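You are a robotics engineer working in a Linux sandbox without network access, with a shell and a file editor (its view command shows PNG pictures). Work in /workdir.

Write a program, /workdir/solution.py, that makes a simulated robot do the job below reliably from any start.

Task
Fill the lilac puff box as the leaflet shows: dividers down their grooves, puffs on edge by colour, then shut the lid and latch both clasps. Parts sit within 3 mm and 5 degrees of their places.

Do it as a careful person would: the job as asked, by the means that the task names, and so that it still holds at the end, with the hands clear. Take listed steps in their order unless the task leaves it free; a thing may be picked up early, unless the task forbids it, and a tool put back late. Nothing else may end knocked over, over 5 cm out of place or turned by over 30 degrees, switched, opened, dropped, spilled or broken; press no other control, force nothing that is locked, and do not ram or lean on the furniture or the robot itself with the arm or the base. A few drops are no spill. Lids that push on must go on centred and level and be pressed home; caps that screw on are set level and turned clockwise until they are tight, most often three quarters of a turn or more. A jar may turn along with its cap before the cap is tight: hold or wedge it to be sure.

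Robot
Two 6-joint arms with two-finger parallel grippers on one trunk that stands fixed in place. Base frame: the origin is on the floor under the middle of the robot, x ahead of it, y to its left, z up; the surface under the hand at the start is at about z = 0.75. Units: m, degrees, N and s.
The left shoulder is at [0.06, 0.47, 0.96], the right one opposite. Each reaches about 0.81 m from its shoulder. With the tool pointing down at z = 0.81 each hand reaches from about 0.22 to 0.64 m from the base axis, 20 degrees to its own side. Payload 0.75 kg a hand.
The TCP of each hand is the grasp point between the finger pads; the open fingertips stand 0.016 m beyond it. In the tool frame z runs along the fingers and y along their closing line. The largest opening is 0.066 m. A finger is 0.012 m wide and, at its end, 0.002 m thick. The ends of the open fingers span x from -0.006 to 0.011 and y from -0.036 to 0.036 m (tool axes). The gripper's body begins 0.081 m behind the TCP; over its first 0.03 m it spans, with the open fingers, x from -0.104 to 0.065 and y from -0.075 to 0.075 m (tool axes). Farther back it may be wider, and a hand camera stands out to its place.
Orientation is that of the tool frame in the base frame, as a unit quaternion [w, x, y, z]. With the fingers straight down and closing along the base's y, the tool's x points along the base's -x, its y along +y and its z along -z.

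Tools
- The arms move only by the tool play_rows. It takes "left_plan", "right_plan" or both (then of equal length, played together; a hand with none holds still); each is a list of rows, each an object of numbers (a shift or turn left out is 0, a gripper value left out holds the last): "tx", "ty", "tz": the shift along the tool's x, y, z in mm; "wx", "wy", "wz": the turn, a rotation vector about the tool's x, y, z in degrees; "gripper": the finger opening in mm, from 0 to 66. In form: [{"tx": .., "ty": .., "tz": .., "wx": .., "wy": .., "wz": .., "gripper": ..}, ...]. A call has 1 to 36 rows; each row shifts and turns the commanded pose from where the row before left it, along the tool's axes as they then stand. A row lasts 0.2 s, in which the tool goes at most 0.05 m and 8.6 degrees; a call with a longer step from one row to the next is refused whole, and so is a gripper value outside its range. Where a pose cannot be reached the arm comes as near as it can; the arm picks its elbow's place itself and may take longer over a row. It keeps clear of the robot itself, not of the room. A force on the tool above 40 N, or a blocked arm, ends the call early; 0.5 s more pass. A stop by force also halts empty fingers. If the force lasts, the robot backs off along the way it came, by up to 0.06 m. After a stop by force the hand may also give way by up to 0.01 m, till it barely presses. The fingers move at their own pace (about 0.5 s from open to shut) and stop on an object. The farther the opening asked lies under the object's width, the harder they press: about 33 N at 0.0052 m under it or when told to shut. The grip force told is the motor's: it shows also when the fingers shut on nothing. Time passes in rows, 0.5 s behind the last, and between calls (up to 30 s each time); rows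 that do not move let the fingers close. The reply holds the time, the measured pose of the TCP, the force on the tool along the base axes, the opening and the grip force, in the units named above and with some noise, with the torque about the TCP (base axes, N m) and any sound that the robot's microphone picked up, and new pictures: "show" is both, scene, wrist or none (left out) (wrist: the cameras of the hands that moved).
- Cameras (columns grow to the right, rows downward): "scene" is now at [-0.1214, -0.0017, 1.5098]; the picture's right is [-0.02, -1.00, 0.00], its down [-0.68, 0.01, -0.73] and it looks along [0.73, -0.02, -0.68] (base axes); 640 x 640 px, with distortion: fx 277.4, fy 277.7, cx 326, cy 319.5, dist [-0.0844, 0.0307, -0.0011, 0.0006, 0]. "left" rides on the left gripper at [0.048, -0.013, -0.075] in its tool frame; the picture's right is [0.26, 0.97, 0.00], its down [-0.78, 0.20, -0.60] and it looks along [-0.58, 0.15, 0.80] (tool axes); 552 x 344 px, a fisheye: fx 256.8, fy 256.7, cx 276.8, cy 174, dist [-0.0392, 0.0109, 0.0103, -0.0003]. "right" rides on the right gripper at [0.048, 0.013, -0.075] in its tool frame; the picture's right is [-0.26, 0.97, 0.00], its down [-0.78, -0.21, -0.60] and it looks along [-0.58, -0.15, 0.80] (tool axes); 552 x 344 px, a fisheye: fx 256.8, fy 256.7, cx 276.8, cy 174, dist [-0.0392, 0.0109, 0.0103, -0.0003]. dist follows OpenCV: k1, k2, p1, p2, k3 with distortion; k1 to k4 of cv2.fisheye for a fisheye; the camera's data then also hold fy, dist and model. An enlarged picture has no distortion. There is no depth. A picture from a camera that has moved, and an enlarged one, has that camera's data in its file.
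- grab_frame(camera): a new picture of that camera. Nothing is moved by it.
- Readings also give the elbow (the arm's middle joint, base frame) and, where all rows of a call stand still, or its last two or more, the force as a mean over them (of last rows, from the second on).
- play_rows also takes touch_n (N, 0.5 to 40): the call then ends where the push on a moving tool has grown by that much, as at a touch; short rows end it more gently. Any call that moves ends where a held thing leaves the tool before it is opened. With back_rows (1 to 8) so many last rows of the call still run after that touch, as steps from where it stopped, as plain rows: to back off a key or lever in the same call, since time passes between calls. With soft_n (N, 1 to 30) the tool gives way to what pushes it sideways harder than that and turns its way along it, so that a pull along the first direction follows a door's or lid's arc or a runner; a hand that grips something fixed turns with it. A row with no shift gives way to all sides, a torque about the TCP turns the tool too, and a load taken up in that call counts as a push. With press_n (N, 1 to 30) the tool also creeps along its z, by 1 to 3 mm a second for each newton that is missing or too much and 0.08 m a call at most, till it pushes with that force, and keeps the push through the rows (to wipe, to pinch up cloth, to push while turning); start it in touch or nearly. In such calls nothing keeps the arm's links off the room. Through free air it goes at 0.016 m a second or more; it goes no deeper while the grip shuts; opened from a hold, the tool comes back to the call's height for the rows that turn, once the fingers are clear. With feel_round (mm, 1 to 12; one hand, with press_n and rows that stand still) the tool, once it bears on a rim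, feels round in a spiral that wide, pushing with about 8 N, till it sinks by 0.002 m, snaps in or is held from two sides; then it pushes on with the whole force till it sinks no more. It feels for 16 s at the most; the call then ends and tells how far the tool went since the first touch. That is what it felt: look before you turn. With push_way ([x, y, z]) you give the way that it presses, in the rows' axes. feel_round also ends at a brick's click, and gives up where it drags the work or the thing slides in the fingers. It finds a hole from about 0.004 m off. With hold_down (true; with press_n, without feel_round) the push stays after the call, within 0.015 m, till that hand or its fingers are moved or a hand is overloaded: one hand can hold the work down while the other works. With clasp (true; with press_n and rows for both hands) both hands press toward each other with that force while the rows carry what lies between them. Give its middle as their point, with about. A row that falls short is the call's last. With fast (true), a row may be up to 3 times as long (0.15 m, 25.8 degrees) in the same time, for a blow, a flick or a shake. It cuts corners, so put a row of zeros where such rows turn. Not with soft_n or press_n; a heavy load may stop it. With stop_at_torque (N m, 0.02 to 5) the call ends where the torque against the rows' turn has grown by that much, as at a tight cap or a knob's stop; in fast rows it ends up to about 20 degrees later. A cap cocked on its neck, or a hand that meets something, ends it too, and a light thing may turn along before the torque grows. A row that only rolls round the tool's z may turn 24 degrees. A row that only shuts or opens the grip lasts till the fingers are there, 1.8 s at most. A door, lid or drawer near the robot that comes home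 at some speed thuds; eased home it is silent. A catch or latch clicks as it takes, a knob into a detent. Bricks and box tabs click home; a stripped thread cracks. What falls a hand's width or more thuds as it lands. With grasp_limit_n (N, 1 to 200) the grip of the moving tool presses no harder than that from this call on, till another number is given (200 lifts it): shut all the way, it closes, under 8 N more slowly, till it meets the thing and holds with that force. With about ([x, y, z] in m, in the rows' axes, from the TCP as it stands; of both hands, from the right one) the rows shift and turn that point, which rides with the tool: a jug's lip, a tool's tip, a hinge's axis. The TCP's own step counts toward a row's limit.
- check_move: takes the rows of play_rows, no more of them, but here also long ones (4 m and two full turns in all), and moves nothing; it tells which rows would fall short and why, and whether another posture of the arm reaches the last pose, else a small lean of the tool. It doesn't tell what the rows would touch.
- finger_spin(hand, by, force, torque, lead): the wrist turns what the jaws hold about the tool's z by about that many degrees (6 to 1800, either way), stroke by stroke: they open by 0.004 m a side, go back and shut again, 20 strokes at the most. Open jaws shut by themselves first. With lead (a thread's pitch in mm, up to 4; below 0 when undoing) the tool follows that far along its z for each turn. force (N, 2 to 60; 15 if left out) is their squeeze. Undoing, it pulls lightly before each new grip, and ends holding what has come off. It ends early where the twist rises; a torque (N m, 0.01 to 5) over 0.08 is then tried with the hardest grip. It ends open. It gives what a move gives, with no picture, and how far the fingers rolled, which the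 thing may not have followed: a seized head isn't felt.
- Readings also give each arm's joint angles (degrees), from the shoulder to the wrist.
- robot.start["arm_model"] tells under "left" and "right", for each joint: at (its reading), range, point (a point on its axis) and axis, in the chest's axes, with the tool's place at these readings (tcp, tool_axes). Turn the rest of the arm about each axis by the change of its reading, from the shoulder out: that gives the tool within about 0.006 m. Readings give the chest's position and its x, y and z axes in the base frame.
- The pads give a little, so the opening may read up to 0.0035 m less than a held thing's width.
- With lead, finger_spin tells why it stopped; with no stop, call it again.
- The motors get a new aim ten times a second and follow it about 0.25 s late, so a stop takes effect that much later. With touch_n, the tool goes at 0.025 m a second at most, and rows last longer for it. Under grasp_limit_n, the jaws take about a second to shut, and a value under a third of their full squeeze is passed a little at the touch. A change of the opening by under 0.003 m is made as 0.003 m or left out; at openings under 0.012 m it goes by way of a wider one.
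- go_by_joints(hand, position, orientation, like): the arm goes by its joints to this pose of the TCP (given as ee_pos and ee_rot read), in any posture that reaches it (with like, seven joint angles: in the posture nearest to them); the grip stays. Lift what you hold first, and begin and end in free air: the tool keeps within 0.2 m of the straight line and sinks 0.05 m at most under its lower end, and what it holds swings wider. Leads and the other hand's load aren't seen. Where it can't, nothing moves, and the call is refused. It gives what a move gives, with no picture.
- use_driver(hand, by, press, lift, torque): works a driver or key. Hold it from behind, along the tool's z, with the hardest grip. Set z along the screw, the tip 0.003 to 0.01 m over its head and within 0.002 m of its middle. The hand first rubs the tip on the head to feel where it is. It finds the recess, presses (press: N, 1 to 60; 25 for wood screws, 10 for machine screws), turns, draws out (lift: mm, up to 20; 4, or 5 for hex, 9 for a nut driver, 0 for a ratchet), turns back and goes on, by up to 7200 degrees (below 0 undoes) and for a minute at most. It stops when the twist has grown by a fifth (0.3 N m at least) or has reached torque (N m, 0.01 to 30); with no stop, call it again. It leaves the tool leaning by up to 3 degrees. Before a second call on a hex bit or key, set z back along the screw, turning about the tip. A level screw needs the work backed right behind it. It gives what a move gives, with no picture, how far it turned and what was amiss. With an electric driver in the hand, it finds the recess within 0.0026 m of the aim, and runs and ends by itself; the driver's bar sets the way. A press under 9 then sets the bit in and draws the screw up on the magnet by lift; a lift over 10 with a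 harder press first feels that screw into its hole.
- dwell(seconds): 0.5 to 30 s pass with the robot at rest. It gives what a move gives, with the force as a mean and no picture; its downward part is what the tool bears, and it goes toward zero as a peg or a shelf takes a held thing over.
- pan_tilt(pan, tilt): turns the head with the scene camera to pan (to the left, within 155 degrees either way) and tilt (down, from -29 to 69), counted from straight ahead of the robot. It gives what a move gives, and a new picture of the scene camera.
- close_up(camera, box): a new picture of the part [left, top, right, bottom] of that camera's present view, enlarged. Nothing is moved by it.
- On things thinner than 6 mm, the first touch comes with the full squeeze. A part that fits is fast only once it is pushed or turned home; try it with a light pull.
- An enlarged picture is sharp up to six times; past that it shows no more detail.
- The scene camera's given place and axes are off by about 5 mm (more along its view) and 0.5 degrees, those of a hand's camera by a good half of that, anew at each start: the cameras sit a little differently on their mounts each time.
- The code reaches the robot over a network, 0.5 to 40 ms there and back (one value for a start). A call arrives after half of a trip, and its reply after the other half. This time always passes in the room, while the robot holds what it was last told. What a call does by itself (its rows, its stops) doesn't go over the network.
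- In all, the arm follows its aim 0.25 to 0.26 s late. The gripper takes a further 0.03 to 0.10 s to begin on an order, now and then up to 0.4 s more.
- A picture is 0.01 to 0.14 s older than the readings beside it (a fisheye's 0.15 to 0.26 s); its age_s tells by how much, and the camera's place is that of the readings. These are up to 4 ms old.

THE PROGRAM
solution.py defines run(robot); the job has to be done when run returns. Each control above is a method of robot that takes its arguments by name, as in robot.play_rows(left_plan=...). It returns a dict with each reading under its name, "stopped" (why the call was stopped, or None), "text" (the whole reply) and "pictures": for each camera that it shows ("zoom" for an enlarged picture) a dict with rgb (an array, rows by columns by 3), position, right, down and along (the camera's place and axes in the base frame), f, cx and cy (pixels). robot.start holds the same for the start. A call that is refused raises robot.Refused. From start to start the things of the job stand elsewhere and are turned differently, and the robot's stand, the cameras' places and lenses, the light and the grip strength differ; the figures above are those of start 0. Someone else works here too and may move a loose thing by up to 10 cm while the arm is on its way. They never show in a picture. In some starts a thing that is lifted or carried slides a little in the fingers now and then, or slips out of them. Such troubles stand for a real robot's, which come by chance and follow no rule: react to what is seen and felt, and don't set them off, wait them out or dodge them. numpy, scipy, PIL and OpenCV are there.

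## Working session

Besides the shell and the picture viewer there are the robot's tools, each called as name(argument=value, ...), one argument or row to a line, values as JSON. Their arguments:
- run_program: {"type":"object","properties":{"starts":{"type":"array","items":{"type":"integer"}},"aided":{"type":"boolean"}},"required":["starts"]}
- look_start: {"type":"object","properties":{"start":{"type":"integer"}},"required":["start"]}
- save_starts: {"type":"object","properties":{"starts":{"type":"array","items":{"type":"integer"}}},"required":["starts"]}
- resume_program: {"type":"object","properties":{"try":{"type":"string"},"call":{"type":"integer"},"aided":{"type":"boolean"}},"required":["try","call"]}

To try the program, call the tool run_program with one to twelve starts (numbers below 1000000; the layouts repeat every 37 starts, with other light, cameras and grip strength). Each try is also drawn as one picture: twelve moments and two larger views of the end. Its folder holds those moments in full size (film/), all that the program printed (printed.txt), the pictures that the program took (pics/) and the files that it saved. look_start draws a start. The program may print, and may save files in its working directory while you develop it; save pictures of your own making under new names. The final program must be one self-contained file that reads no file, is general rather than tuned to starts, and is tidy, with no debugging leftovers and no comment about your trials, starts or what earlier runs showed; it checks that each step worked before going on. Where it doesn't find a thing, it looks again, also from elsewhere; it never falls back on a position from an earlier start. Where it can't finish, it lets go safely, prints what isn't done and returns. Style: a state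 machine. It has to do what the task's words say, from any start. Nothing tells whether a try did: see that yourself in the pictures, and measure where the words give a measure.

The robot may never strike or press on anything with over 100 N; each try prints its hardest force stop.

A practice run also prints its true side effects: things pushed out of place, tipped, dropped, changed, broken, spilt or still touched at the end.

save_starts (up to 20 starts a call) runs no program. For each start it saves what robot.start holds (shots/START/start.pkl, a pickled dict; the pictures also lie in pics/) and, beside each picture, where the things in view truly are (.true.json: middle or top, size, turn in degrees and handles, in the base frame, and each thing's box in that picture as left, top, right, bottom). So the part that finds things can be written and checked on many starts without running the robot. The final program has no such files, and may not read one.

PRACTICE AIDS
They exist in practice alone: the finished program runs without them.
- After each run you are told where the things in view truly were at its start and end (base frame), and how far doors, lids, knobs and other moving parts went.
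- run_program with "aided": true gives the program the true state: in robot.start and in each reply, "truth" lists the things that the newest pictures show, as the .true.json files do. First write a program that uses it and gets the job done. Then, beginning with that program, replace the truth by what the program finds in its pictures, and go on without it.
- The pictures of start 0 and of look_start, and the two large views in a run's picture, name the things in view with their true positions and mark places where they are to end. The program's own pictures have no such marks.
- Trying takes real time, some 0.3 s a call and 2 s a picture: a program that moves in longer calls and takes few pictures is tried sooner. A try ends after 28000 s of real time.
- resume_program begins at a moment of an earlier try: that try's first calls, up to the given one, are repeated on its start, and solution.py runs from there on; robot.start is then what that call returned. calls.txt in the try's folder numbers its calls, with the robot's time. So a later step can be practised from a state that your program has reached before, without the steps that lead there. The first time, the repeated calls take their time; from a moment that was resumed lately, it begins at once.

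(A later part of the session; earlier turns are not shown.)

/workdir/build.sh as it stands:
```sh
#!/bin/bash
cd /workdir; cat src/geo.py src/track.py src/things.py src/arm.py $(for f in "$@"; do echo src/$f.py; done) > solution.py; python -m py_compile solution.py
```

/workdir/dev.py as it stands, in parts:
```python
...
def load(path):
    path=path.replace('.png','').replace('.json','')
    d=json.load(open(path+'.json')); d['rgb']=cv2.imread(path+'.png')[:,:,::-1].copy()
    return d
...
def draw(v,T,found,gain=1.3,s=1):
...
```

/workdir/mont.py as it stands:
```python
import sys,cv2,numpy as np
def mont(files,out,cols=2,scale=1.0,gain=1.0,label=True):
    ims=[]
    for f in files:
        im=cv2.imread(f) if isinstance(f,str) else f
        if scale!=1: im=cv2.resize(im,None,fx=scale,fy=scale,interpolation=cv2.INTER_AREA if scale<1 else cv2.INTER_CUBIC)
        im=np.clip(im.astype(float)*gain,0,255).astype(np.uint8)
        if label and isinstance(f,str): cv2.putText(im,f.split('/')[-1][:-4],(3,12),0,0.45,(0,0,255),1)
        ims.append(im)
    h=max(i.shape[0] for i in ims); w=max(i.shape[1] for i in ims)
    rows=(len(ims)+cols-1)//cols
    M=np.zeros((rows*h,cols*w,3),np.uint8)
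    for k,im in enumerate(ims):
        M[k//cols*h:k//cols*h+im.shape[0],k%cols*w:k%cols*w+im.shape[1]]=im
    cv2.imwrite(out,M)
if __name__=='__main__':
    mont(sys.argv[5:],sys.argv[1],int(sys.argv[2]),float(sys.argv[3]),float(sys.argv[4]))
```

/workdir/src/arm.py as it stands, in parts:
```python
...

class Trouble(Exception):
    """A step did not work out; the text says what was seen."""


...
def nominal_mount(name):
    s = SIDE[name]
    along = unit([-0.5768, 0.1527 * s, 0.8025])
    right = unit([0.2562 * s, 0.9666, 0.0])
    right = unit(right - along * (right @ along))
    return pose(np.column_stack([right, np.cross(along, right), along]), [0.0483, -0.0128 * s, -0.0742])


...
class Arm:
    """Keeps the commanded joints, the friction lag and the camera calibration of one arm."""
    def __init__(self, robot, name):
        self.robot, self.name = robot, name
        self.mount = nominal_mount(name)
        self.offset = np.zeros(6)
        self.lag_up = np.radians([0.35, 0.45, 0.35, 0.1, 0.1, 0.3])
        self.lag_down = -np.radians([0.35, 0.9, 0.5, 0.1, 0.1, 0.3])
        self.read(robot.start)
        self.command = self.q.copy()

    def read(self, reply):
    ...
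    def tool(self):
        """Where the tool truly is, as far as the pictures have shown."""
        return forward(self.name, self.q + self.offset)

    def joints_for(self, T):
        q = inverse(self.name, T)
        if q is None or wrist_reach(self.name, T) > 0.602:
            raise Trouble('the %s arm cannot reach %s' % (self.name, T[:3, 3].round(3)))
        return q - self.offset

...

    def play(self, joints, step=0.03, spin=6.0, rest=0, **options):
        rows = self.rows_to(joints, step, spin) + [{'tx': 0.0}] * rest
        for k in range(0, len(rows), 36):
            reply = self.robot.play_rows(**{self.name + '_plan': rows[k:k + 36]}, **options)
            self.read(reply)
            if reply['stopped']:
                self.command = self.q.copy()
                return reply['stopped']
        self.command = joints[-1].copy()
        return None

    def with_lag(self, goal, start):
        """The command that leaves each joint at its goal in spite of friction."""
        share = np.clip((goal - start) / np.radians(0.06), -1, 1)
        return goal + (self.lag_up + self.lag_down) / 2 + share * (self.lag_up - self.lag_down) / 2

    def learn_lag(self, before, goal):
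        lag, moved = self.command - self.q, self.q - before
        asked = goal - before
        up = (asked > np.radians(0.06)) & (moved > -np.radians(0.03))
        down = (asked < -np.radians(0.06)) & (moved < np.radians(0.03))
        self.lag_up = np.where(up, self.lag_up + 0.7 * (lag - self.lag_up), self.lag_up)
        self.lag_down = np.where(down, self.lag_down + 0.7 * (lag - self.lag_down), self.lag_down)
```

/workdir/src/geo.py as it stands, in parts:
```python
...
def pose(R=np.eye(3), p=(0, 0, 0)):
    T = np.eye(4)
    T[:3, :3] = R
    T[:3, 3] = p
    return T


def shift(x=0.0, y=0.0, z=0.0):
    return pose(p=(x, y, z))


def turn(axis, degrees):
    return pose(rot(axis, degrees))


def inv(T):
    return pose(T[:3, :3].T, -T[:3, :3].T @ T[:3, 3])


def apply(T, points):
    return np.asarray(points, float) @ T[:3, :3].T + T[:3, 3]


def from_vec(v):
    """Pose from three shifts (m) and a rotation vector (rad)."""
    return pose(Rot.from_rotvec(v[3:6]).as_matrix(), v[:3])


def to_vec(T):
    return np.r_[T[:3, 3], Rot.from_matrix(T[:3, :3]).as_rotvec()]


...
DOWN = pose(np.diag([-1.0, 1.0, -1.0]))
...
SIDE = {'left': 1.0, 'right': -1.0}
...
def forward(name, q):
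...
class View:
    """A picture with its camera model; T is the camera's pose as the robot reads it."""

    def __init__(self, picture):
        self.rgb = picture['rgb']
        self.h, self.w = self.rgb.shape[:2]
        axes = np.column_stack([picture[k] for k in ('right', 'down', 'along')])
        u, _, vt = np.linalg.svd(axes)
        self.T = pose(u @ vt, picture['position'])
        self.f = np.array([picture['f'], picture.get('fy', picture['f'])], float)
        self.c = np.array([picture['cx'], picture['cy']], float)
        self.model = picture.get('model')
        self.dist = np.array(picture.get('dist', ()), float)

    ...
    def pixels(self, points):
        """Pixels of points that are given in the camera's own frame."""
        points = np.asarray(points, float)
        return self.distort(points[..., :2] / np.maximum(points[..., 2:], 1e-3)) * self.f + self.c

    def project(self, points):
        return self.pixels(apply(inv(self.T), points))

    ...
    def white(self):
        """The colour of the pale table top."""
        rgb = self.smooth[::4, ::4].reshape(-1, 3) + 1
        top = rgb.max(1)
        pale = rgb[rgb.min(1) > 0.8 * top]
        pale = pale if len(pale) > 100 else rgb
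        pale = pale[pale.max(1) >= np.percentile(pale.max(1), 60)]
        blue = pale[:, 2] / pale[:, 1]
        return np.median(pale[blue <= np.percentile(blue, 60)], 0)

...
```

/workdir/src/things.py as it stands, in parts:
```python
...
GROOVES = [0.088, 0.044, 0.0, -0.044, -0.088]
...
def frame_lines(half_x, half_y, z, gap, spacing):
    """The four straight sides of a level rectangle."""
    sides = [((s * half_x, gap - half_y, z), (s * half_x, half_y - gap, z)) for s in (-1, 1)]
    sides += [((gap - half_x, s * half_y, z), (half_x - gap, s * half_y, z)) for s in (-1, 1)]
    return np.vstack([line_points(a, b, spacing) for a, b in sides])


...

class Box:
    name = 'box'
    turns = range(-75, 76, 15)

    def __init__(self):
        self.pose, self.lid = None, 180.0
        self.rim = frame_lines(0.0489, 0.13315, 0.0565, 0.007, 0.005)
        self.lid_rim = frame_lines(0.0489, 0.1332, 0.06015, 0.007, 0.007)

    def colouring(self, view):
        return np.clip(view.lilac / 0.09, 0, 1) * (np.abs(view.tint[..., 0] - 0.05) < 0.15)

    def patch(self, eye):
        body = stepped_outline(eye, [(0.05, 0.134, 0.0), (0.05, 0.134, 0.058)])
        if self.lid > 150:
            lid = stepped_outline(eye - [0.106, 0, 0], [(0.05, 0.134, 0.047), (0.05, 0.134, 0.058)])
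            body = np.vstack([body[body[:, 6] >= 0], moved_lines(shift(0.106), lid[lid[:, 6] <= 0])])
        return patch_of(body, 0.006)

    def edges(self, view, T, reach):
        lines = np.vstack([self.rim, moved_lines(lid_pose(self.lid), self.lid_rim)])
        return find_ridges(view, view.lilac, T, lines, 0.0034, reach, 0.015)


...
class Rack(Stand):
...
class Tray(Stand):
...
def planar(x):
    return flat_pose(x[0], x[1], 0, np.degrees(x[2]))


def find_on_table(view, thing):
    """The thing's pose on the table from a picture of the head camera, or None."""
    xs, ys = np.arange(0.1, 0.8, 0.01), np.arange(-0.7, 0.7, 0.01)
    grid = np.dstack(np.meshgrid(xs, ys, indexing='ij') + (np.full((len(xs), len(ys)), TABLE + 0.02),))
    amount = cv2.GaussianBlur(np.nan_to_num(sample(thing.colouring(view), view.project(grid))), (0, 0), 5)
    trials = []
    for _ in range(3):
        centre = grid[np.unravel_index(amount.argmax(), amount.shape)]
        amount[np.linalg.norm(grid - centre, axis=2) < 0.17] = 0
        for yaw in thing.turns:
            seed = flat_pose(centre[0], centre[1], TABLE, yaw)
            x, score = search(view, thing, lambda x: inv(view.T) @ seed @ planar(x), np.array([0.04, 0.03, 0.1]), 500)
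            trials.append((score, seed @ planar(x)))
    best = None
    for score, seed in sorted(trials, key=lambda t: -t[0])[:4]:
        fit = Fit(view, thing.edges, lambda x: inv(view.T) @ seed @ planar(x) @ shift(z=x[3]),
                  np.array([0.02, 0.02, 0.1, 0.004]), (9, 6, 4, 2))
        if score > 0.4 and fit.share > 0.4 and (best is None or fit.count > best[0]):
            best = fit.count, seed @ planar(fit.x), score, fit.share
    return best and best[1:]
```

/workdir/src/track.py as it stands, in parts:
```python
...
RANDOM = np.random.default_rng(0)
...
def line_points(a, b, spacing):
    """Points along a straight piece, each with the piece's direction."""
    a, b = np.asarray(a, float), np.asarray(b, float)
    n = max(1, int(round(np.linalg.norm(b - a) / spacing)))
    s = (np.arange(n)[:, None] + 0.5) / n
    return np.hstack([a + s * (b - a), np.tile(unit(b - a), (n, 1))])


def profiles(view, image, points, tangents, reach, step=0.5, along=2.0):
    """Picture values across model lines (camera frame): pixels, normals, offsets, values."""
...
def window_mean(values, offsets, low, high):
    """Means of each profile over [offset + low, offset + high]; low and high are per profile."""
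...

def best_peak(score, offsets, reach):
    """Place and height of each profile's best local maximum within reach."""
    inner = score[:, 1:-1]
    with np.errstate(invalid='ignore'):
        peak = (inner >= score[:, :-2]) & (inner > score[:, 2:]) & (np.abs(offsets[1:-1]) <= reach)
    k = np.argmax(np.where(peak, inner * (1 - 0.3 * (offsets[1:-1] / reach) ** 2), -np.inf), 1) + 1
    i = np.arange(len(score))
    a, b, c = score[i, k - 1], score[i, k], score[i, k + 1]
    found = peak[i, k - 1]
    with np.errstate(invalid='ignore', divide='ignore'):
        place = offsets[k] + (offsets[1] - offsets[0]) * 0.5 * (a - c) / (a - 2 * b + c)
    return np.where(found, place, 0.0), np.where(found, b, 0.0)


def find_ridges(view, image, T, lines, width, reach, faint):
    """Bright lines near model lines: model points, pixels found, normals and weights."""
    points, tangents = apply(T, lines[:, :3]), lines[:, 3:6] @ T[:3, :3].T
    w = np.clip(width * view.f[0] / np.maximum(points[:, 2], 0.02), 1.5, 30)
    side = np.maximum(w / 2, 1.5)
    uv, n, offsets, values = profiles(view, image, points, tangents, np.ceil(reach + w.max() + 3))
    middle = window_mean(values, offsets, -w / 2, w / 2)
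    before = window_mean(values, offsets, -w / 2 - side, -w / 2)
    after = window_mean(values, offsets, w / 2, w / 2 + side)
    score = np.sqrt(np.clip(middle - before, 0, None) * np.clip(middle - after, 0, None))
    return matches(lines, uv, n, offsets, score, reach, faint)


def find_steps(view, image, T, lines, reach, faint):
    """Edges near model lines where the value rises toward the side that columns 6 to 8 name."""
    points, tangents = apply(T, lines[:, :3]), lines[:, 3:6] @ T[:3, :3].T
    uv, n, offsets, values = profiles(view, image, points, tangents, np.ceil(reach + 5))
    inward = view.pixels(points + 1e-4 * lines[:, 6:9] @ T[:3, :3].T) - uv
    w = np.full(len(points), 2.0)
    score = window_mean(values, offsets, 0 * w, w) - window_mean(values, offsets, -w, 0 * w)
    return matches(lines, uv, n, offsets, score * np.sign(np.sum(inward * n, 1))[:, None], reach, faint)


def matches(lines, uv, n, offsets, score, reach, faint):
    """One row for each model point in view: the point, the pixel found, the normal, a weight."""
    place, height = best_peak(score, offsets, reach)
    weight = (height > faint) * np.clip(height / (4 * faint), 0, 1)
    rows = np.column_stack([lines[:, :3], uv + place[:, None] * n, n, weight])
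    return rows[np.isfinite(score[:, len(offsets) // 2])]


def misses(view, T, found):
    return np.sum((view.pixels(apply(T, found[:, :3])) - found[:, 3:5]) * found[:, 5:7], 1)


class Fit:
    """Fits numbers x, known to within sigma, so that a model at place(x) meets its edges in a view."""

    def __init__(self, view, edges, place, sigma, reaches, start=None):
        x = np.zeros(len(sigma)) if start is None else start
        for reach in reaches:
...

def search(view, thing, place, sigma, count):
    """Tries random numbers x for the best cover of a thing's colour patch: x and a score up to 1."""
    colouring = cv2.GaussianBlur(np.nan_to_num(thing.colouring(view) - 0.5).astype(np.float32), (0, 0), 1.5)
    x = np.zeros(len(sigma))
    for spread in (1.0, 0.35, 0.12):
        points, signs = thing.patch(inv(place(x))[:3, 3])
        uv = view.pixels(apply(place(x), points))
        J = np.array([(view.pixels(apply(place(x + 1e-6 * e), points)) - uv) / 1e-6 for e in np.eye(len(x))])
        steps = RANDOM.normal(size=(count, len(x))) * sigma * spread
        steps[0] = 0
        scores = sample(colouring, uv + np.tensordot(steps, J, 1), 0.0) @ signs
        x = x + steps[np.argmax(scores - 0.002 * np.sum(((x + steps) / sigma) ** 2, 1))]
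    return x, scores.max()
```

View /workdir/v/a.png

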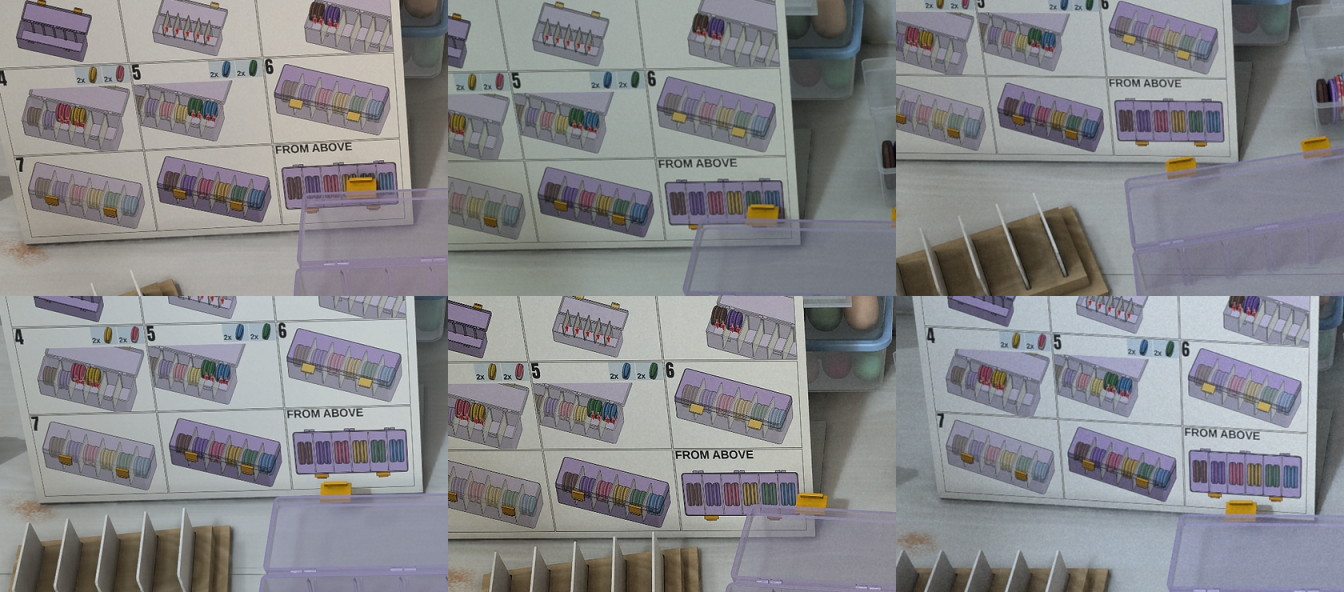

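```bash
cd /workdir && python - <<'E'
s=open('src/things.py').read()
s=s.replace("score > 0.4 and fit.share > 0.4 and","score > 0.45 and fit.share > 0.2 and")
s=s.replace("best = fit.count, seed @ planar(fit.x), score, fit.share\n    return best and best[1:]","best = fit.count, seed @ planar(fit.x)\n    return best and best[1]")
s=s.replace('''        self.lid_rim = frame_lines(0.0489, 0.1332, 0.06015, 0.007, 0.007)
''','''        self.lid_rim = frame_lines(0.0489, 0.1332, 0.06015, 0.007, 0.007)
        self.ribs = np.vstack([line_points((x, y + d, 0.005), (x, y + d, 0.045), 0.007)
                               for x in (-0.0446, 0.0446) for y in GROOVES for d in (-0.003, 0.003)])
''')
s=s.replace('''        return find_ridges(view, view.lilac, T, lines, 0.0034, reach, 0.015)
''','''        found = find_ridges(view, view.lilac, T, lines, 0.0034, reach, 0.015)
        if reach < 5 and view.f[0] / np.linalg.norm(T[:3, 3]) > 1200:
            found = np.vstack([found, find_ridges(view, view.lilac, T, self.ribs, 0.0018, reach, 0.015)])
        return found
''')
s=s.replace('''class Box:''','''def finger_lines(eye, opening):
    """The outline of both fingertips in the tool frame, with inward directions."""
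    lines = []
    for s in (-1, 1):
        y = s * (opening / 2 - 0.00013)
        near, far = np.array([0.0088, y + s * 0.0017, 0.0164]), np.array([-0.0012, y, 0.0164])
        pieces = [(near, near + 0.026 * np.array([0.189, s * 0.459, -1]), (-1, 0, 0))]
        if s * (y - eye[1]) > 0.004:
            pieces += [(far, far + 0.026 * np.array([-0.354, s * 0.097, -1]), (0, s, 0)),
                       (far + [0.001, 0, 0], far + [0.009, 0, 0], (0, s, 0))]
        for a, b, inward in pieces:
            side = line_points(a, b, np.linalg.norm(b - a) / 12)[1:]
            lines.append(np.hstack([side, np.tile(inward, (len(side), 1))]))
    return np.vstack(lines)


class Box:''')
open('src/things.py','w').write(s)
s=open('src/arm.py').read()
s=s.replace('''        self.read(robot.start)
        self.command = self.q.copy()
''','''        self.doubt = np.radians([0.3, 0.3, 0.3, 3.0, 3.0, 3.0])
        self.lens = View(robot.start['pictures'][name])
        self.read(robot.start)
        self.command = self.q.copy()
''')
s+='''
    def travel(self, *poses):
        """A quick move through free air."""
        joints = [self.joints_for(T) for T in poses]
        joints[-1] = self.with_lag(joints[-1], joints[-2] if len(joints) > 1 else self.q)
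        return self.play(joints, 0.04, 8.0)

    def glide(self, goal, step=0.01, **options):
        """A straight move that allows for the joints' friction."""
        start, before = self.tool, self.q.copy()
        way = to_vec(inv(start) @ goal)
        count = int(np.ceil(max(np.linalg.norm(way[:3]) / 0.02, np.linalg.norm(way[3:]) / 0.1, 1e-3)))
        path = [before] + [self.joints_for(start @ from_vec(way * k / count)) for k in range(1, count + 1)]
        joints = [self.with_lag(path[1], before) - path[1] + before]
        joints += [self.with_lag(b, a) for a, b in zip(path, path[1:])]
        stopped = self.play(joints, step, 4.0, **options)
        if not stopped and count == 1:
            self.learn_lag(before, path[-1])
        return stopped

    def off_by(self, goal):
        way = to_vec(inv(self.tool) @ goal)
        return float(np.hypot(np.linalg.norm(way[:3]), 0.04 * np.linalg.norm(way[3:])))

    def settle(self, goal, within=0.0006, tries=3):
        for _ in range(tries):
            if self.off_by(goal) < within:
                return
            self.glide(goal)

    def grip(self, opening, **options):
        rows = [{'gripper': 1000.0 * opening}]
        self.read(self.robot.play_rows(**{self.name + '_plan': rows}, **options))

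    def picture(self, half=1.0, down=-0.3, right=0.0):
        """An undistorted picture round a direction of the hand's camera."""
        ends = self.lens.pixels([[right - half, down, 1], [right + half, down, 1]])
        row = np.clip(ends[:, 1].mean(), 8, self.lens.h - 8)
        box = [max(ends[0, 0], 0), row - 6, min(ends[1, 0], self.lens.w), row + 6]
        reply = self.robot.close_up(camera=self.name, box=[int(round(v)) for v in box])
        return View(reply['pictures']['zoom'])

    def calibrate(self, view):
        """Finds the camera's place on the hand from the fingertips' outline."""
        def edges(view, T, reach):
            return find_steps(view, -view.grey, T, finger_lines(inv(T)[:3, 3], self.width), reach, 0.08)

        nominal = nominal_mount(self.name)
        fit = Fit(view, edges, lambda x: inv(nominal @ from_vec(x)), np.repeat([0.01, 0.015], 3), (16, 8, 4, 2))
        if fit.share > 0.7:
            self.mount = inv(fit.T)
        return fit.share > 0.7

    def locate(self, thing, view, spread=(0.003, 0.003, 0.01), wide=False):
        """Fits a thing on the table and this arm's joint errors to a picture; tells whether it fitted."""
        def place(x):
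            return inv(forward(self.name, self.q + self.offset + x[:6]) @ self.mount) @ thing.pose @ planar(x[6:])

        sigma = np.r_[self.doubt, spread]
        scale = view.f[0] / 275
        start = search(view, thing, place, sigma, 4000)[0] if wide else None
        fit = Fit(view, thing.edges, place, 3 * sigma, (10 * scale, 6 * scale, 4, 2.5, 2), start)
        self.fit = fit
        if fit.share < 0.45 or fit.count < 40:
            return False
        self.offset = self.offset + fit.x[:6]
        self.doubt = np.radians([0.15, 0.15, 0.15, 0.5, 0.5, 0.5])
        thing.pose = thing.pose @ planar(fit.x[6:])
        return True
'''
open('src/arm.py','w').write(s)
E
cat > src/dbg.py <<'E'

import pickle
np.set_printoptions(precision=2,suppress=True,linewidth=200)
TIP = shift(0.0038, 0, 0.0164)
LOG=[]
def hand_at(T,tilt): return T@turn('y',-tilt)@DOWN@inv(TIP)
def fmt(T): v=to_vec(T);return '%s %s'%((v[:3]*1000).round(1),np.degrees(v[3:]).round(1))
def note(tag,a,th,v,ok=None):
    f=a.fit
    print(len(LOG),tag,'ok' if ok else 'NO','share %.2f n %d'%(f.share,f.count),'dq',np.degrees(f.x[:6]),'dx',f.x[6:8]*1000,'%.2f'%np.degrees(f.x[8]),'tip',fmt(inv(th.pose)@a.tool@TIP@DOWN))
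    im=np.clip(v.rgb[:,:,::-1]*(190/v.white.max()),0,255).astype(np.uint8).copy()
    for p,k in zip(v.pixels(apply(f.T,f.found[:,:3])),f.met):
        if abs(p).max()<3000: cv2.circle(im,(int(p[0]*16),int(p[1]*16)),14,(0,160,0) if k else (0,0,255),-1,cv2.LINE_AA,4)
    cv2.imwrite('d%03d.png'%len(LOG),im)
    LOG.append(dict(tag=tag,arm=a.name,rgb=v.rgb,f=v.f,c=v.c,T=f.T,tool=a.tool,mount=a.mount,pose=th.pose,q=a.q,offset=a.offset,width=a.width))
def see(tag,a,th,half=1.0,down=-0.3,**k):
    v=a.picture(half,down);ok=a.locate(th,v,**k);note(tag,a,th,v,ok);return v
def setup(robot):
    L=Arm(robot,'left');R=Arm(robot,'right')
    for a in (L,R):
        print(a.calibrate(a.lens),fmt(inv(nominal_mount(a.name))@a.mount))
        a.travel(shift(0.25,0.55*SIDE[a.name],1.02)@DOWN)
    v=View(robot.pan_tilt(pan=0,tilt=52)['pictures']['scene'])
    uv=v.project([[x,y,0.78] for x in (0.2,0.75) for y in (-0.55,0.62)])
    lo,hi=np.clip(uv.min(0),0,639),np.clip(uv.max(0),0,639)
    v=View(robot.close_up(camera='scene',box=[int(k) for k in (*lo,*hi)])['pictures']['zoom'])
    T=Box(),Rack(),Tray()
    for t in T: t.pose=find_on_table(v,t)
    return (L,R)+T
def run(robot):
    try: main(robot)
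    finally: pickle.dump(LOG,open('log.pkl','wb'))
E
cat > src/x1.py <<'E'

def main(robot):
    L,R,box,rack,tray=setup(robot)
    L.travel(hand_at(rack.pose@shift(0.02,0,0.2),0))
    see('rack high',L,rack,spread=(0.012,0.012,0.02),wide=True)
    first=True
    for k,g,tilt in ((4,0,10),(3,1,0)):
        D=lambda:rack.pose@shift(*rack.slots[k])
        L.grip(0.016)
        L.travel(hand_at(D()@shift(z=0.06),tilt))
        see('rack near',L,rack)
        L.glide(hand_at(D()@shift(z=0.035),tilt));L.settle(hand_at(D()@shift(z=0.035),tilt))
        see('rack hover',L,rack)
        L.glide(hand_at(D()@shift(z=0.009),tilt));L.settle(hand_at(D()@shift(z=0.009),tilt))
        L.grip(0.0);print('width',L.width,L.reply['left_gripper_force'])
        see('rack gripped',L,rack)
        held=inv(L.tool)@D();print('held',fmt(held@DOWN))
        rack.full.discard(k)
        L.glide(shift(z=0.07)@L.tool)
        see('lifted',L,rack,0.62)
        G=lambda z:box.pose@shift(0,GROOVES[g],0.029+z)@inv(held)
        L.travel(G(0.11))
        see('box high',L,box,spread=(0.012,0.012,0.02),wide=first);first=False
        L.glide(G(0.066));L.settle(G(0.066))
        see('box low',L,box)
        L.settle(G(0.061))
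        see('box hover',L,box,0.62)
        L.settle(G(0.061),0.0004)
        see('box hover',L,box,0.62)
        for z in (0.048,0.025,0.004):
            print(L.glide(G(z),0.005),L.force,L.width)
            see('box in',L,box,0.62)
        L.grip(0.012)
        L.glide(shift(z=0.06)@L.tool)
        see('after',L,box)
        L.travel(shift(z=0.04)@L.tool)
E
./build.sh dbg x1
```

```text
(no output)
```

run_program(
  starts=[0],
)

```text
start 0: the program ran to its end; ended at 89 s after 88 calls; force stops 0; side effects: none; picture: runs/009_start0/film.png
truly, at the start (base frame, m): lilac puff box middle [0.388, 0.049, 0.779], turned -95.0 degrees; divider middle [0.305, 0.407, 0.785], turned -95.0 degrees; divider middle [0.302, 0.369, 0.785], turned -95.0 degrees; divider middle [0.299, 0.331, 0.785], turned -95.0 degrees; divider middle [0.295, 0.293, 0.785], turned -95.0 degrees; divider middle [0.292, 0.255, 0.785], turned -95.0 degrees; brown cushion puff middle [0.38, -0.189, 0.785], turned 18.0 degrees; brown cushion puff middle [0.504, -0.313, 0.785], turned 18.0 degrees; purple cushion puff middle [0.336, -0.312, 0.785], turned 18.0 degrees; purple cushion puff middle [0.473, -0.214, 0.785], turned 18.0 degrees; pink cushion puff middle [0.428, -0.338, 0.785], turned 18.0 degrees; pink cushion puff middle [0.304, -0.213, 0.785], turned 18.0 degrees; yellow cushion puff middle [0.396, -0.238, 0.785], turned 18.0 degrees; yellow cushion puff middle [0.488, -0.264, 0.785], turned 18.0 degrees; green cushion puff middle [0.32, -0.263, 0.785], turned 18.0 degrees; green cushion puff middle [0.412, -0.288, 0.785], turned 18.0 degrees
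truly, at the end (base frame, m): lilac puff box middle [0.396, 0.045, 0.779], turned -97.0 degrees; divider middle [0.305, 0.406, 0.785], turned -95.0 degrees; divider middle [0.302, 0.368, 0.785], turned -95.0 degrees; divider middle [0.298, 0.331, 0.785], turned -95.0 degrees; divider middle [0.404, 0.1, 0.816], turned -97.0 degrees; divider middle [0.415, 0.143, 0.805], turned -97.0 degrees; brown cushion puff middle [0.38, -0.189, 0.785], turned 18.0 degrees; brown cushion puff middle [0.504, -0.313, 0.785], turned 18.0 degrees; purple cushion puff middle [0.336, -0.312, 0.785], turned 18.0 degrees; purple cushion puff middle [0.473, -0.214, 0.785], turned 18.0 degrees; pink cushion puff middle [0.428, -0.338, 0.785], turned 18.0 degrees; pink cushion puff middle [0.304, -0.213, 0.785], turned 18.0 degrees; yellow cushion puff middle [0.396, -0.238, 0.785], turned 18.0 degrees; yellow cushion puff middle [0.488, -0.264, 0.785], turned 18.0 degrees; green cushion puff middle [0.32, -0.263, 0.785], turned 18.0 degrees; green cushion puff middle [0.412, -0.288, 0.785], turned 18.0 degrees
tip [-1.6 86.4 99.1] [ -0.8 -10.1   0.4]
8 box hover NO share 0.28 n 24 dq [-0.    0.05 -0.01 -0.29 -0.63  0.13] dx [-2.39  0.79] 0.46 tip [-2.  88.3 99.6] [-0.3 -9.9  0.3]
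None [1.4 0.8 8.4] 0.0012
9 box in NO share 0.25 n 19 dq [-0.02 -0.04 -0.04  0.26 -0.56  0.05] dx [1.34 0.02] 0.04 tip [ 2.6 87.7 92.3] [ -0.5 -11.1   0.3]
None [-7.   4.7 25.1] 0.0014
10 box in NO share 0.31 n 16 dq [ 0.27  0.02  0.04 -0.11  0.22 -2.07] dx [ 1.16 -5.15] -2.97 tip [ 1.6 86.1 78.4] [ -1.2 -11.4   0.2]
None [-13.8  10.4  33.4] 0.0014
11 box in NO share 0.00 n 0 dq [0. 0. 0. 0. 0. 0.] dx [0. 0.] 0.00 tip [ 2.  81.4 66. ] [ -1.9 -12.2  -0. ]
12 after NO share 0.12 n 16 dq [ 0.02 -0.04  0.02  0.73  0.51  0.35] dx [ 1.14 -3.7 ] 0.30 tip [-6.6 90.  93.3] [ 0.1 -9.4  0.2]
13 rack near ok share 0.80 n 102 dq [-0.02 -0.44 -0.35  0.14  0.67  0.03] dx [-0.36  2.22] 0.03 tip [  0.  -41.3  97.2] [-0.4 -0.4 -0.1]
14 rack hover ok share 0.77 n 72 dq [ 0.01  0.24  0.2  -0.18 -0.31 -0.01] dx [ 2.85 -2.46] 0.05 tip [ -5.3 -36.9  69. ] [-0.5  0.4  0.2]
width 0.0012 33.2
15 rack gripped ok share 0.88 n 58 dq [ 0.   -0.04 -0.01 -0.29 -0.07  0.06] dx [ 0.57 -1.26] 0.09 tip [ -1.4 -38.3  44. ] [-0.1 -0.1 -0.3]
held [ 2.4  0.3 25.4] [-0.1  0.1 -0.3]
16 lifted ok share 0.86 n 65 dq [ 0.    0.21  0.14  0.03 -0.22  0.  ] dx [-1.3   0.76] -0.03 tip [ -0.9 -38.4 111.1] [ 0.1  0.2 -0.2]
17 box high NO share 0.26 n 32 dq [-0.02  0.39  0.16 -2.15 -1.74  0.22] dx [ 0.27 -2.71] 1.03 tip [ -0.6  47.2 145.6] [ 0.1  0.2 -0.1]
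18 box low NO share 0.33 n 56 dq [-0.02 -0.01  0.    0.12 -0.09 -0.5 ] dx [3.55 0.65] -0.76 tip [  0.8  43.8 102.8] [-0.  -0.4 -0.5]
19 box hover NO share 0.23 n 22 dq [ 0.05 -0.05 -0.03  0.46 -0.44 -0.56] dx [ 1.92 -1.58] -0.80 tip [ 0.2 44.5 98.9] [ 0.1 -0.3 -0.4]
20 box hover NO share 0.10 n 9 dq [-0.11  0.01  0.02  0.17  0.22  1.01] dx [1.01 0.36] 1.29 tip [-1.8 45.3 97.2] [ 0.2 -0.1 -0.5]
None [0.6 1.1 9.2] 0.0014
21 box in NO share 0.17 n 14 dq [ 0.01  0.01  0.02 -0.28  0.17 -0.39] dx [ 1.8  -0.02] -0.57 tip [ 0.1 43.6 91.5] [-0.3 -0.4 -0.2]
None [ 2.  -0.2 22.3] 0.0014
22 box in NO share 0.10 n 6 dq [ 0.02  0.    0.02 -0.25  0.18 -0.45] dx [ 1.73 -0.15] -0.65 tip [ 8.3 43.8 78.9] [-1.1 -1.7  0.1]
None [-5.5  7.9 38.1] 0.0014
23 box in NO share 0.02 n 1 dq [-0.    0.01  0.01 -0.1   0.06 -0.01] dx [0.06 0.02] -0.00 tip [ 9.1 41.4 74.5] [-1.9 -2.3  0. ]
24 after NO share 0.26 n 41 dq [-0.01  0.09  0.07  0.11 -0.11 -0.48] dx [ 3.81 -0.05] -0.73 tip [-0.9 42.4 97.5] [-0.   0.2 -0.6]
```

```bash
cd /workdir && head -12 runs/009_start0/printed.txt; ls runs/009_start0 | head -40 | tr '\n' ' '; python mont.py v/a.png 3 0.8 1 runs/009_start0/d0{03,04,05,06,07,19}.png
```

```text
True [ 0.9 -0.5  1.6] [0.  0.  0.1]
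True [-1.6  0.6 -1.5] [-0.  -0.1 -0. ]
0 rack high ok share 1.00 n 182 dq [ 0.06 -0.21 -0.21 -1.58  0.62 -1.96] dx [ -7.15 -11.78] -0.32 tip [ 21.4   6.3 201.2] [-2.1  1.   2.7]
1 rack near ok share 0.78 n 95 dq [ 0.01 -0.43 -0.35 -0.23  1.26  0.13] dx [-2.8   1.93] -0.16 tip [ -1. -78.  98.] [ 0.1 -9.5  0.3]
2 rack hover ok share 0.81 n 70 dq [-0.06  0.58  0.36  0.12 -1.12  0.05] dx [1.62 2.97] 0.25 tip [ -2.4 -80.4  66.7] [ -0.6 -10.   -0.6]
width 0.0012 33.2
3 rack gripped ok share 0.91 n 42 dq [ 0.01  0.02  0.02  0.14 -0.51 -0.1 ] dx [ 1.83 -1.49] 0.02 tip [ -0.9 -76.2  43.9] [ -0.5 -10.3   0.1]
held [ 4.5  0.3 25.3] [-0.5 10.3  0.1]
4 lifted ok share 0.84 n 58 dq [ 0.01  0.25  0.18  0.13 -0.19 -0.06] dx [-1.83  1.1 ] -0.20 tip [ -1.3 -76.3 111.7] [ -0.6 -10.    0.6]
5 box high ok share 0.65 n 77 dq [ 0.01 -0.02 -0.03  0.13 -0.3  -0.1 ] dx [-3.72  0.03] -0.41 tip [ -0.1  89.9 147.4] [ -0.6 -10.3   0.8]
6 box low NO share 0.13 n 23 dq [-0.17 -0.24 -0.11  0.06 -1.01  0.34] dx [10.21  0.01] 0.06 tip [ -0.4  86.2 105.8] [ -0.8 -10.3   0.3]
7 box hover NO share 0.11 n 9 dq [-0.01  0.03  0.03 -0.13  0.13 -0.02] dx [ 1.24 -0.  ] -0.09 tip [-1.6 86.4 99.1] [ -0.8 -10.1   0.4]
calls.txt d000.png d001.png d002.png d003.png d004.png d005.png d006.png d007.png d008.png d009.png d010.png d011.png d012.png d013.png d014.png d015.png d016.png d017.png d018.png d019.png d020.png d021.png d022.png d023.png d024.png film film.png log.pkl pics printed.txt solution.py 
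```

View /workdir/v/a.png

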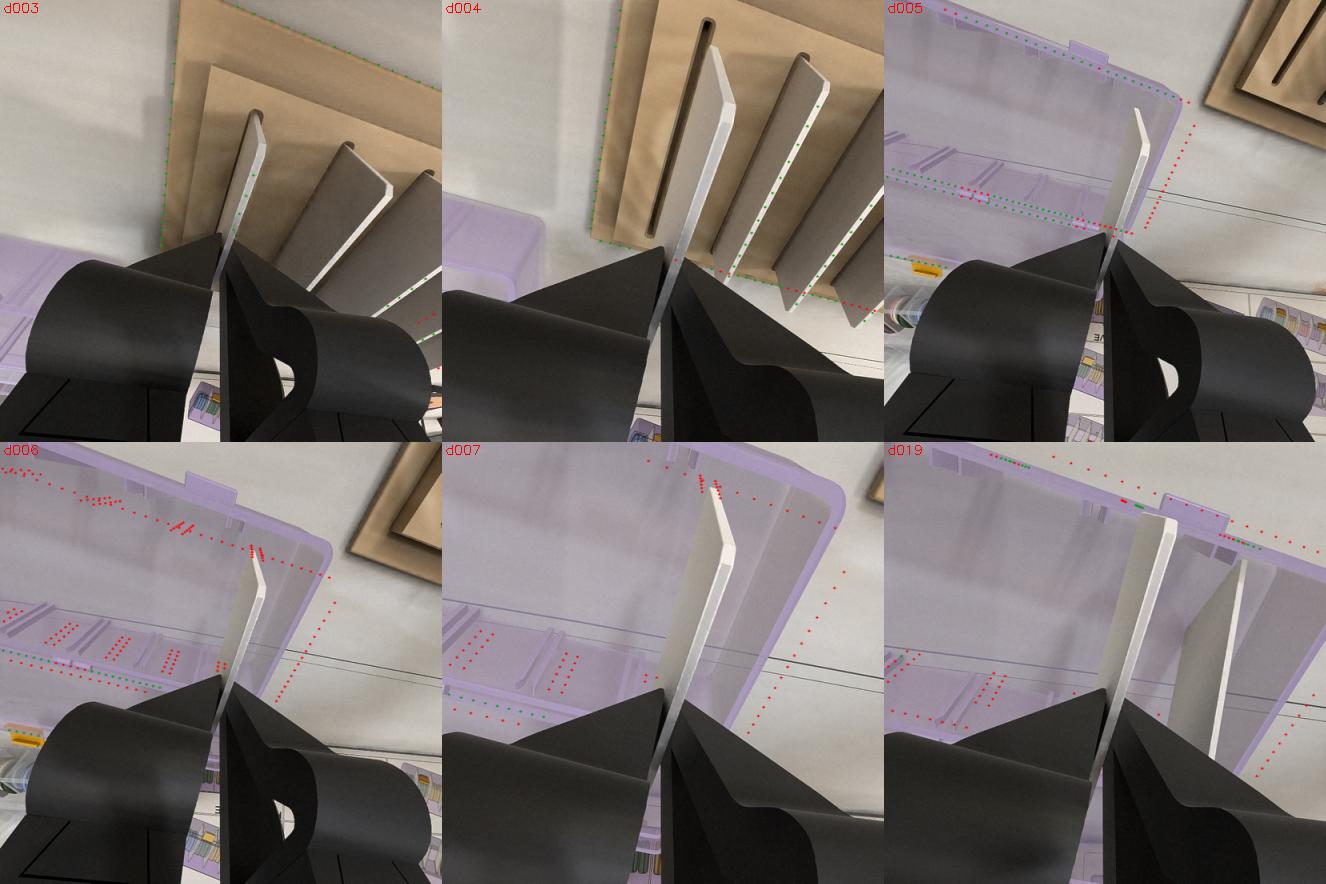

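```bash
cd /workdir && python - <<'E'
s=open('src/track.py').read()
s=s[:s.index('def best_peak')]+'''def find_ridges(view, image, T, lines, width, reach, faint):
    """How well a bright line shows at each distance from the model's lines."""
    points, tangents = apply(T, lines[:, :3]), lines[:, 3:6] @ T[:3, :3].T
    w = np.clip(width * view.f[0] / np.maximum(points[:, 2], 0.02), 1.5, 30)
    side = np.maximum(w / 2, 1.5)
    uv, n, offsets, values = profiles(view, image, points, tangents, np.ceil(reach + w.max() + 3))
    middle = window_mean(values, offsets, -w / 2, w / 2)
    before = window_mean(values, offsets, -w / 2 - side, -w / 2)
    after = window_mean(values, offsets, w / 2, w / 2 + side)
    score = np.sqrt(np.clip(middle - before, 0, None) * np.clip(middle - after, 0, None))
    return evidence(lines, uv, n, score[:, np.abs(offsets) <= reach] / faint)


def find_steps(view, image, T, lines, reach, faint):
    """How much the value rises toward the side that columns 6 to 8 name; of colours, how much they differ."""
    points, tangents = apply(T, lines[:, :3]), lines[:, 3:6] @ T[:3, :3].T
    uv, n, offsets, values = profiles(view, image, points, tangents, np.ceil(reach + 5))
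    w = np.full(len(points), 2.0)
    rises = [window_mean(v, offsets, 0 * w, w) - window_mean(v, offsets, -w, 0 * w)
             for v in np.atleast_3d(values).transpose(2, 0, 1)]
    if image.ndim == 3:
        score = np.linalg.norm(rises, axis=0)
    else:
        inward = view.pixels(points + 1e-4 * lines[:, 6:9] @ T[:3, :3].T) - uv
        score = rises[0] * np.sign(np.sum(inward * n, 1))[:, None]
    return evidence(lines, uv, n, score[:, np.abs(offsets) <= reach] / faint)


def evidence(lines, uv, n, score):
    """A row for each model point in view: the point, its pixel, its normal, then scores by half pixels."""
    rows = np.column_stack([lines[:, :3], uv, n, np.clip(np.nan_to_num(score), 0, None)])
    return rows[np.isfinite(score[:, score.shape[1] // 2])]


def best_peaks(rows):
    """A row for each model point: the point, the pixel of its best peak, the normal, a weight."""
    score = rows[:, 7:]
    offsets = (np.arange(score.shape[1]) - score.shape[1] // 2) / 2
    inner = score[:, 1:-1]
    peak = (inner >= score[:, :-2]) & (inner > score[:, 2:])
    k = np.argmax(peak * inner * (1 - 0.3 * (offsets[1:-1] / offsets[-1]) ** 2), 1) + 1
    i = np.arange(len(score))
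    a, b, c = score[i, k - 1], score[i, k], score[i, k + 1]
    found = peak[i, k - 1] & (b > 1)
    place = found * (offsets[k] + 0.25 * (a - c) / np.minimum(a - 2 * b + c, -1e-9))
    return np.column_stack([rows[:, :3], rows[:, 3:5] + place[:, None] * rows[:, 5:7], rows[:, 5:7],
                            found * np.clip(b / 4, 0, 1)])


def misses(view, T, found):
    return np.sum((view.pixels(apply(T, found[:, :3])) - found[:, 3:5]) * found[:, 5:7], 1)


def slopes(function, x):
    value = function(x)
    return value, np.stack([(function(x + 1e-6 * e) - value) / 1e-6 for e in np.eye(len(x))], -1)


class Fit:
    """Fits numbers x, known to within sigma, so that a model at place(x) meets its edges in a view."""

    def __init__(self, view, edges, place, sigma, reach, start=None):
        self.view, self.edges, self.place, self.sigma = view, edges, place, sigma
        self.x = np.zeros(len(sigma)) if start is None else start
        while reach > 4:
            self.scan(reach)
            reach = np.ceil(reach / 2.5)
        for reach in (4, 3, 2.5):
            self.refine(reach)
        self.T = place(self.x)
        self.met = (np.abs(misses(view, self.T, self.found)) < 1.0) & (self.found[:, 7] > 0)
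        self.count = int(self.met.sum())
        self.share = self.count / max(len(self.found), 1)

    def scan(self, reach):
        """Draws ever closer rounds of trials that gather the most edge strength."""
        rows = self.edges(self.view, self.place(self.x), reach)
        if len(rows) < 6:
            return
        J = slopes(lambda x: misses(self.view, self.place(x), rows), self.x)[1]
        strength = np.clip(rows[:, 7:] / 4, 0, 1).astype(np.float32)
        middle, step = strength.shape[1] // 2, np.zeros(len(self.x))
        for spread in reach * np.array([0.5, 0.5, 0.3, 0.2, 0.1, 0.05]):
            scores = cv2.GaussianBlur(strength, (0, 0), 0.5 + spread / 3, sigmaY=1e-3)
            scores[:, [0, -1]] = 0
            cover = np.linalg.inv(J.T @ J * (3 / len(J) / spread ** 2) + np.diag(1 / self.sigma ** 2))
            trials = step + RANDOM.normal(size=(1500, len(step))) @ np.linalg.cholesky(cover).T
            trials[0] = step
            at = np.clip(np.rint(2 * trials @ J.T).astype(int) + middle, 0, 2 * middle)
            gathered = scores[np.arange(len(J)), at].sum(1)
            step = trials[np.argmax(gathered - 0.3 * np.sum(((self.x + trials) / self.sigma) ** 2, 1))]
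        self.x = self.x + step

    def refine(self, reach):
        self.found = found = best_peaks(self.edges(self.view, self.place(self.x), reach))
        prior = 1 / (2 * self.sigma) ** 2
        for _ in range(3):
            r, J = slopes(lambda x: misses(self.view, self.place(x), found), self.x)
            w = found[:, 7] / (1 + (r / (reach / 2.5)) ** 2) ** 2
            self.cover = np.linalg.inv(J.T @ (J * w[:, None]) + np.diag(prior))
            self.x = self.x - self.cover @ (J.T @ (w * r) + prior * self.x)

    def doubt(self, function):
        """The largest standard error of a point that depends on the fitted numbers."""
        J = slopes(function, self.x)[1]
        return float(np.sqrt(np.linalg.eigvalsh(J @ self.cover @ J.T).max()))


'''+s[s.index('def search'):]
s=s.replace('''        uv = view.pixels(apply(place(x), points))
        J = np.array([(view.pixels(apply(place(x + 1e-6 * e), points)) - uv) / 1e-6 for e in np.eye(len(x))])
''','''        uv, J = slopes(lambda x: view.pixels(apply(place(x), points)), x)
''').replace("np.tensordot(steps, J, 1)","np.tensordot(steps, J, (1, 2))")
open('src/track.py','w').write(s)
s=open('src/things.py').read()
s=s.replace("np.array([0.02, 0.02, 0.1, 0.004]), (9, 6, 4, 2))","np.array([0.01, 0.01, 0.05, 0.002]), 8)")
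s=s.replace("if reach < 5 and view","if view")
open('src/things.py','w').write(s)
s=open('src/geo.py').read()
s=s.replace("def __init__(self, picture):\n","def __init__(self, picture, cast=None):\n        self.cast = cast\n")
s=s.replace('''        blue = pale[:, 2] / pale[:, 1]
''','''        if self.cast is not None:
            return self.cast * np.median(pale[:, 1]) / self.cast[1]
        blue = pale[:, 2] / pale[:, 1]
''')
open('src/geo.py','w').write(s)
s=open('src/arm.py').read()
s=s.replace("np.repeat([0.01, 0.015], 3), (16, 8, 4, 2))","np.repeat([0.003, 0.005], 3), 24)")
s=s.replace("rest=0, **options","rest=2, **options")
s=s.replace("        self.read(robot.start)\n","        self.cast = None\n        self.read(robot.start)\n")
s=s.replace("return View(reply['pictures']['zoom'])","return View(reply['pictures']['zoom'], self.cast)")
s=s.replace("def picture(self, half=1.0, down=-0.3, right=0.0):","def picture(self, half=0.95, down=-0.55, right=0.0):")
s=s[:s.index("        scale = view.f[0] / 275")]+'''        start = search(view, thing, place, sigma, 4000)[0] if wide else None
        self.fit = fit = Fit(view, thing.edges, place, sigma, np.ceil(0.07 * view.f[0]), start)
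        fit.blur = fit.doubt(lambda x: (inv(place(x)) @ inv(self.mount) @ TIP)[:3, 3])
        if fit.share < 0.45 or fit.count < 30:
            return False
        if self.cast is None:
            self.cast = view.white
        self.offset = self.offset + fit.x[:6]
        self.doubt = np.radians([0.15, 0.15, 0.15, 0.5, 0.5, 0.5])
        thing.pose = thing.pose @ planar(fit.x[6:])
        return True
'''
s=s.replace("class Trouble","TIP = shift(0.0038, 0, 0.0164)\n\n\nclass Trouble")
open('src/arm.py','w').write(s)
s=open('src/dbg.py').read()
s=s.replace("TIP = shift(0.0038, 0, 0.0164)\n","").replace("half=1.0,down=-0.3","half=0.95,down=-0.55").replace("'share %.2f n %d'%(f.share,f.count)","'s %.2f n %d b %.2f'%(f.share,f.count,f.blur*1000)")
s=s.replace("rgb=v.rgb,","rgb=v.rgb,cast=v.cast,")
open('src/dbg.py','w').write(s)
E
cat > lib.py <<'E'
from dev import *
for f in('geo','track','things','arm'):exec(open(f'/workdir/src/{f}.py').read())
from mont import mont
np.set_printoptions(precision=2)
def logview(e,cast=None):
    return View(dict(rgb=e['rgb'],right=[1,0,0],down=[0,1,0],along=[0,0,1],position=[0,0,0],f=e['f'][0],cx=e['c'][0],cy=e['c'][1]),e.get('cast',cast))
def fmt(T): v=to_vec(T);return '%s %s'%((v[:3]*1000).round(1),np.degrees(v[3:]).round(1))
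def fake(e):
    a=Arm.__new__(Arm);a.name=e['arm'];a.q=e['q'];a.offset=e['offset'];a.mount=e['mount'];a.cast=e.get('cast');a.doubt=np.radians([.15]*3+[.5]*3);a.width=e['width'];return a
E
cat > t3.py <<'E'
from lib import *
import time
L=pickle.load(open('runs/009_start0/log.pkl','rb'));cast=logview(L[0]).white;o=[]
for k in (5,6,7,8):
  e=L[k];v=logview(e,cast);print(logview(e).white,v.white)
  for rep in range(3):
    a=fake(e);b=Box();b.pose=e['pose'] if k==5 else P;t=time.time()
    if k>5:a.offset=O
    ok=a.locate(b,v,spread=(0.012,0.012,0.02) if k==5 else (.003,.003,.01),wide=k==5);f=a.fit
    print(k,ok,'%.2f %d %.2f'%(f.share,f.count,f.blur*1000),fmt(inv(f.T)@inv(a.mount)@TIP@DOWN),'%.2f'%(time.time()-t))
  P,O=b.pose,a.offset;o.append(draw(v,f.T,f.found))
mont(o[:3],'v/a.png',3,0.8)
E
python t3.py
```

```text
[164.63 160.02 153.73] [158.8  152.39 145.03]
5 True 0.65 77 24.11 [ -0.1  89.9 147.4] [ -0.6 -10.3   0.8] 0.13
5 True 0.83 95 0.70 [ -0.2 103.4 147.4] [ -0.6 -10.4   0.8] 0.07
5 True 0.65 77 24.11 [ -0.1  89.9 147.4] [ -0.6 -10.3   0.8] 0.08
[159.2  154.85 149.01] [151.3  145.19 138.18]
6 False 0.35 57 0.70 [  4.   91.2 106. ] [ -0.7 -10.6   0.3] 0.09
6 True 0.49 80 0.59 [  3.9  96.6 105.9] [ -0.6 -10.7   0.3] 0.06
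6 False 0.35 58 0.71 [  4.   91.2 106. ] [ -0.7 -10.6   0.3] 0.06
[156.93 153.34 149.84] [144.74 138.9  132.19]
7 False 0.29 25 6.67 [ 2.7 84.4 99.5] [ -1.4 -10.2  -0.1] 0.11
7 False 0.39 32 0.80 [ 2.9 90.4 98.6] [ -0.4 -10.4   1. ] 0.08
7 False 0.38 32 0.80 [ 2.9 90.4 98.6] [ -0.4 -10.4   1. ] 0.08
[167.56 163.78 159.91] [153.42 147.23 140.12]
8 True 0.76 54 0.85 [ 2.5 98.6 99. ] [ -0.  -10.2   0.5] 0.11
8 False 0.43 35 0.74 [ 2.3 92.2 98.7] [ -0.  -10.2   1. ] 0.08
8 False 0.43 35 0.75 [ 2.3 92.2 98.7] [ -0.  -10.2   1. ] 0.08
```

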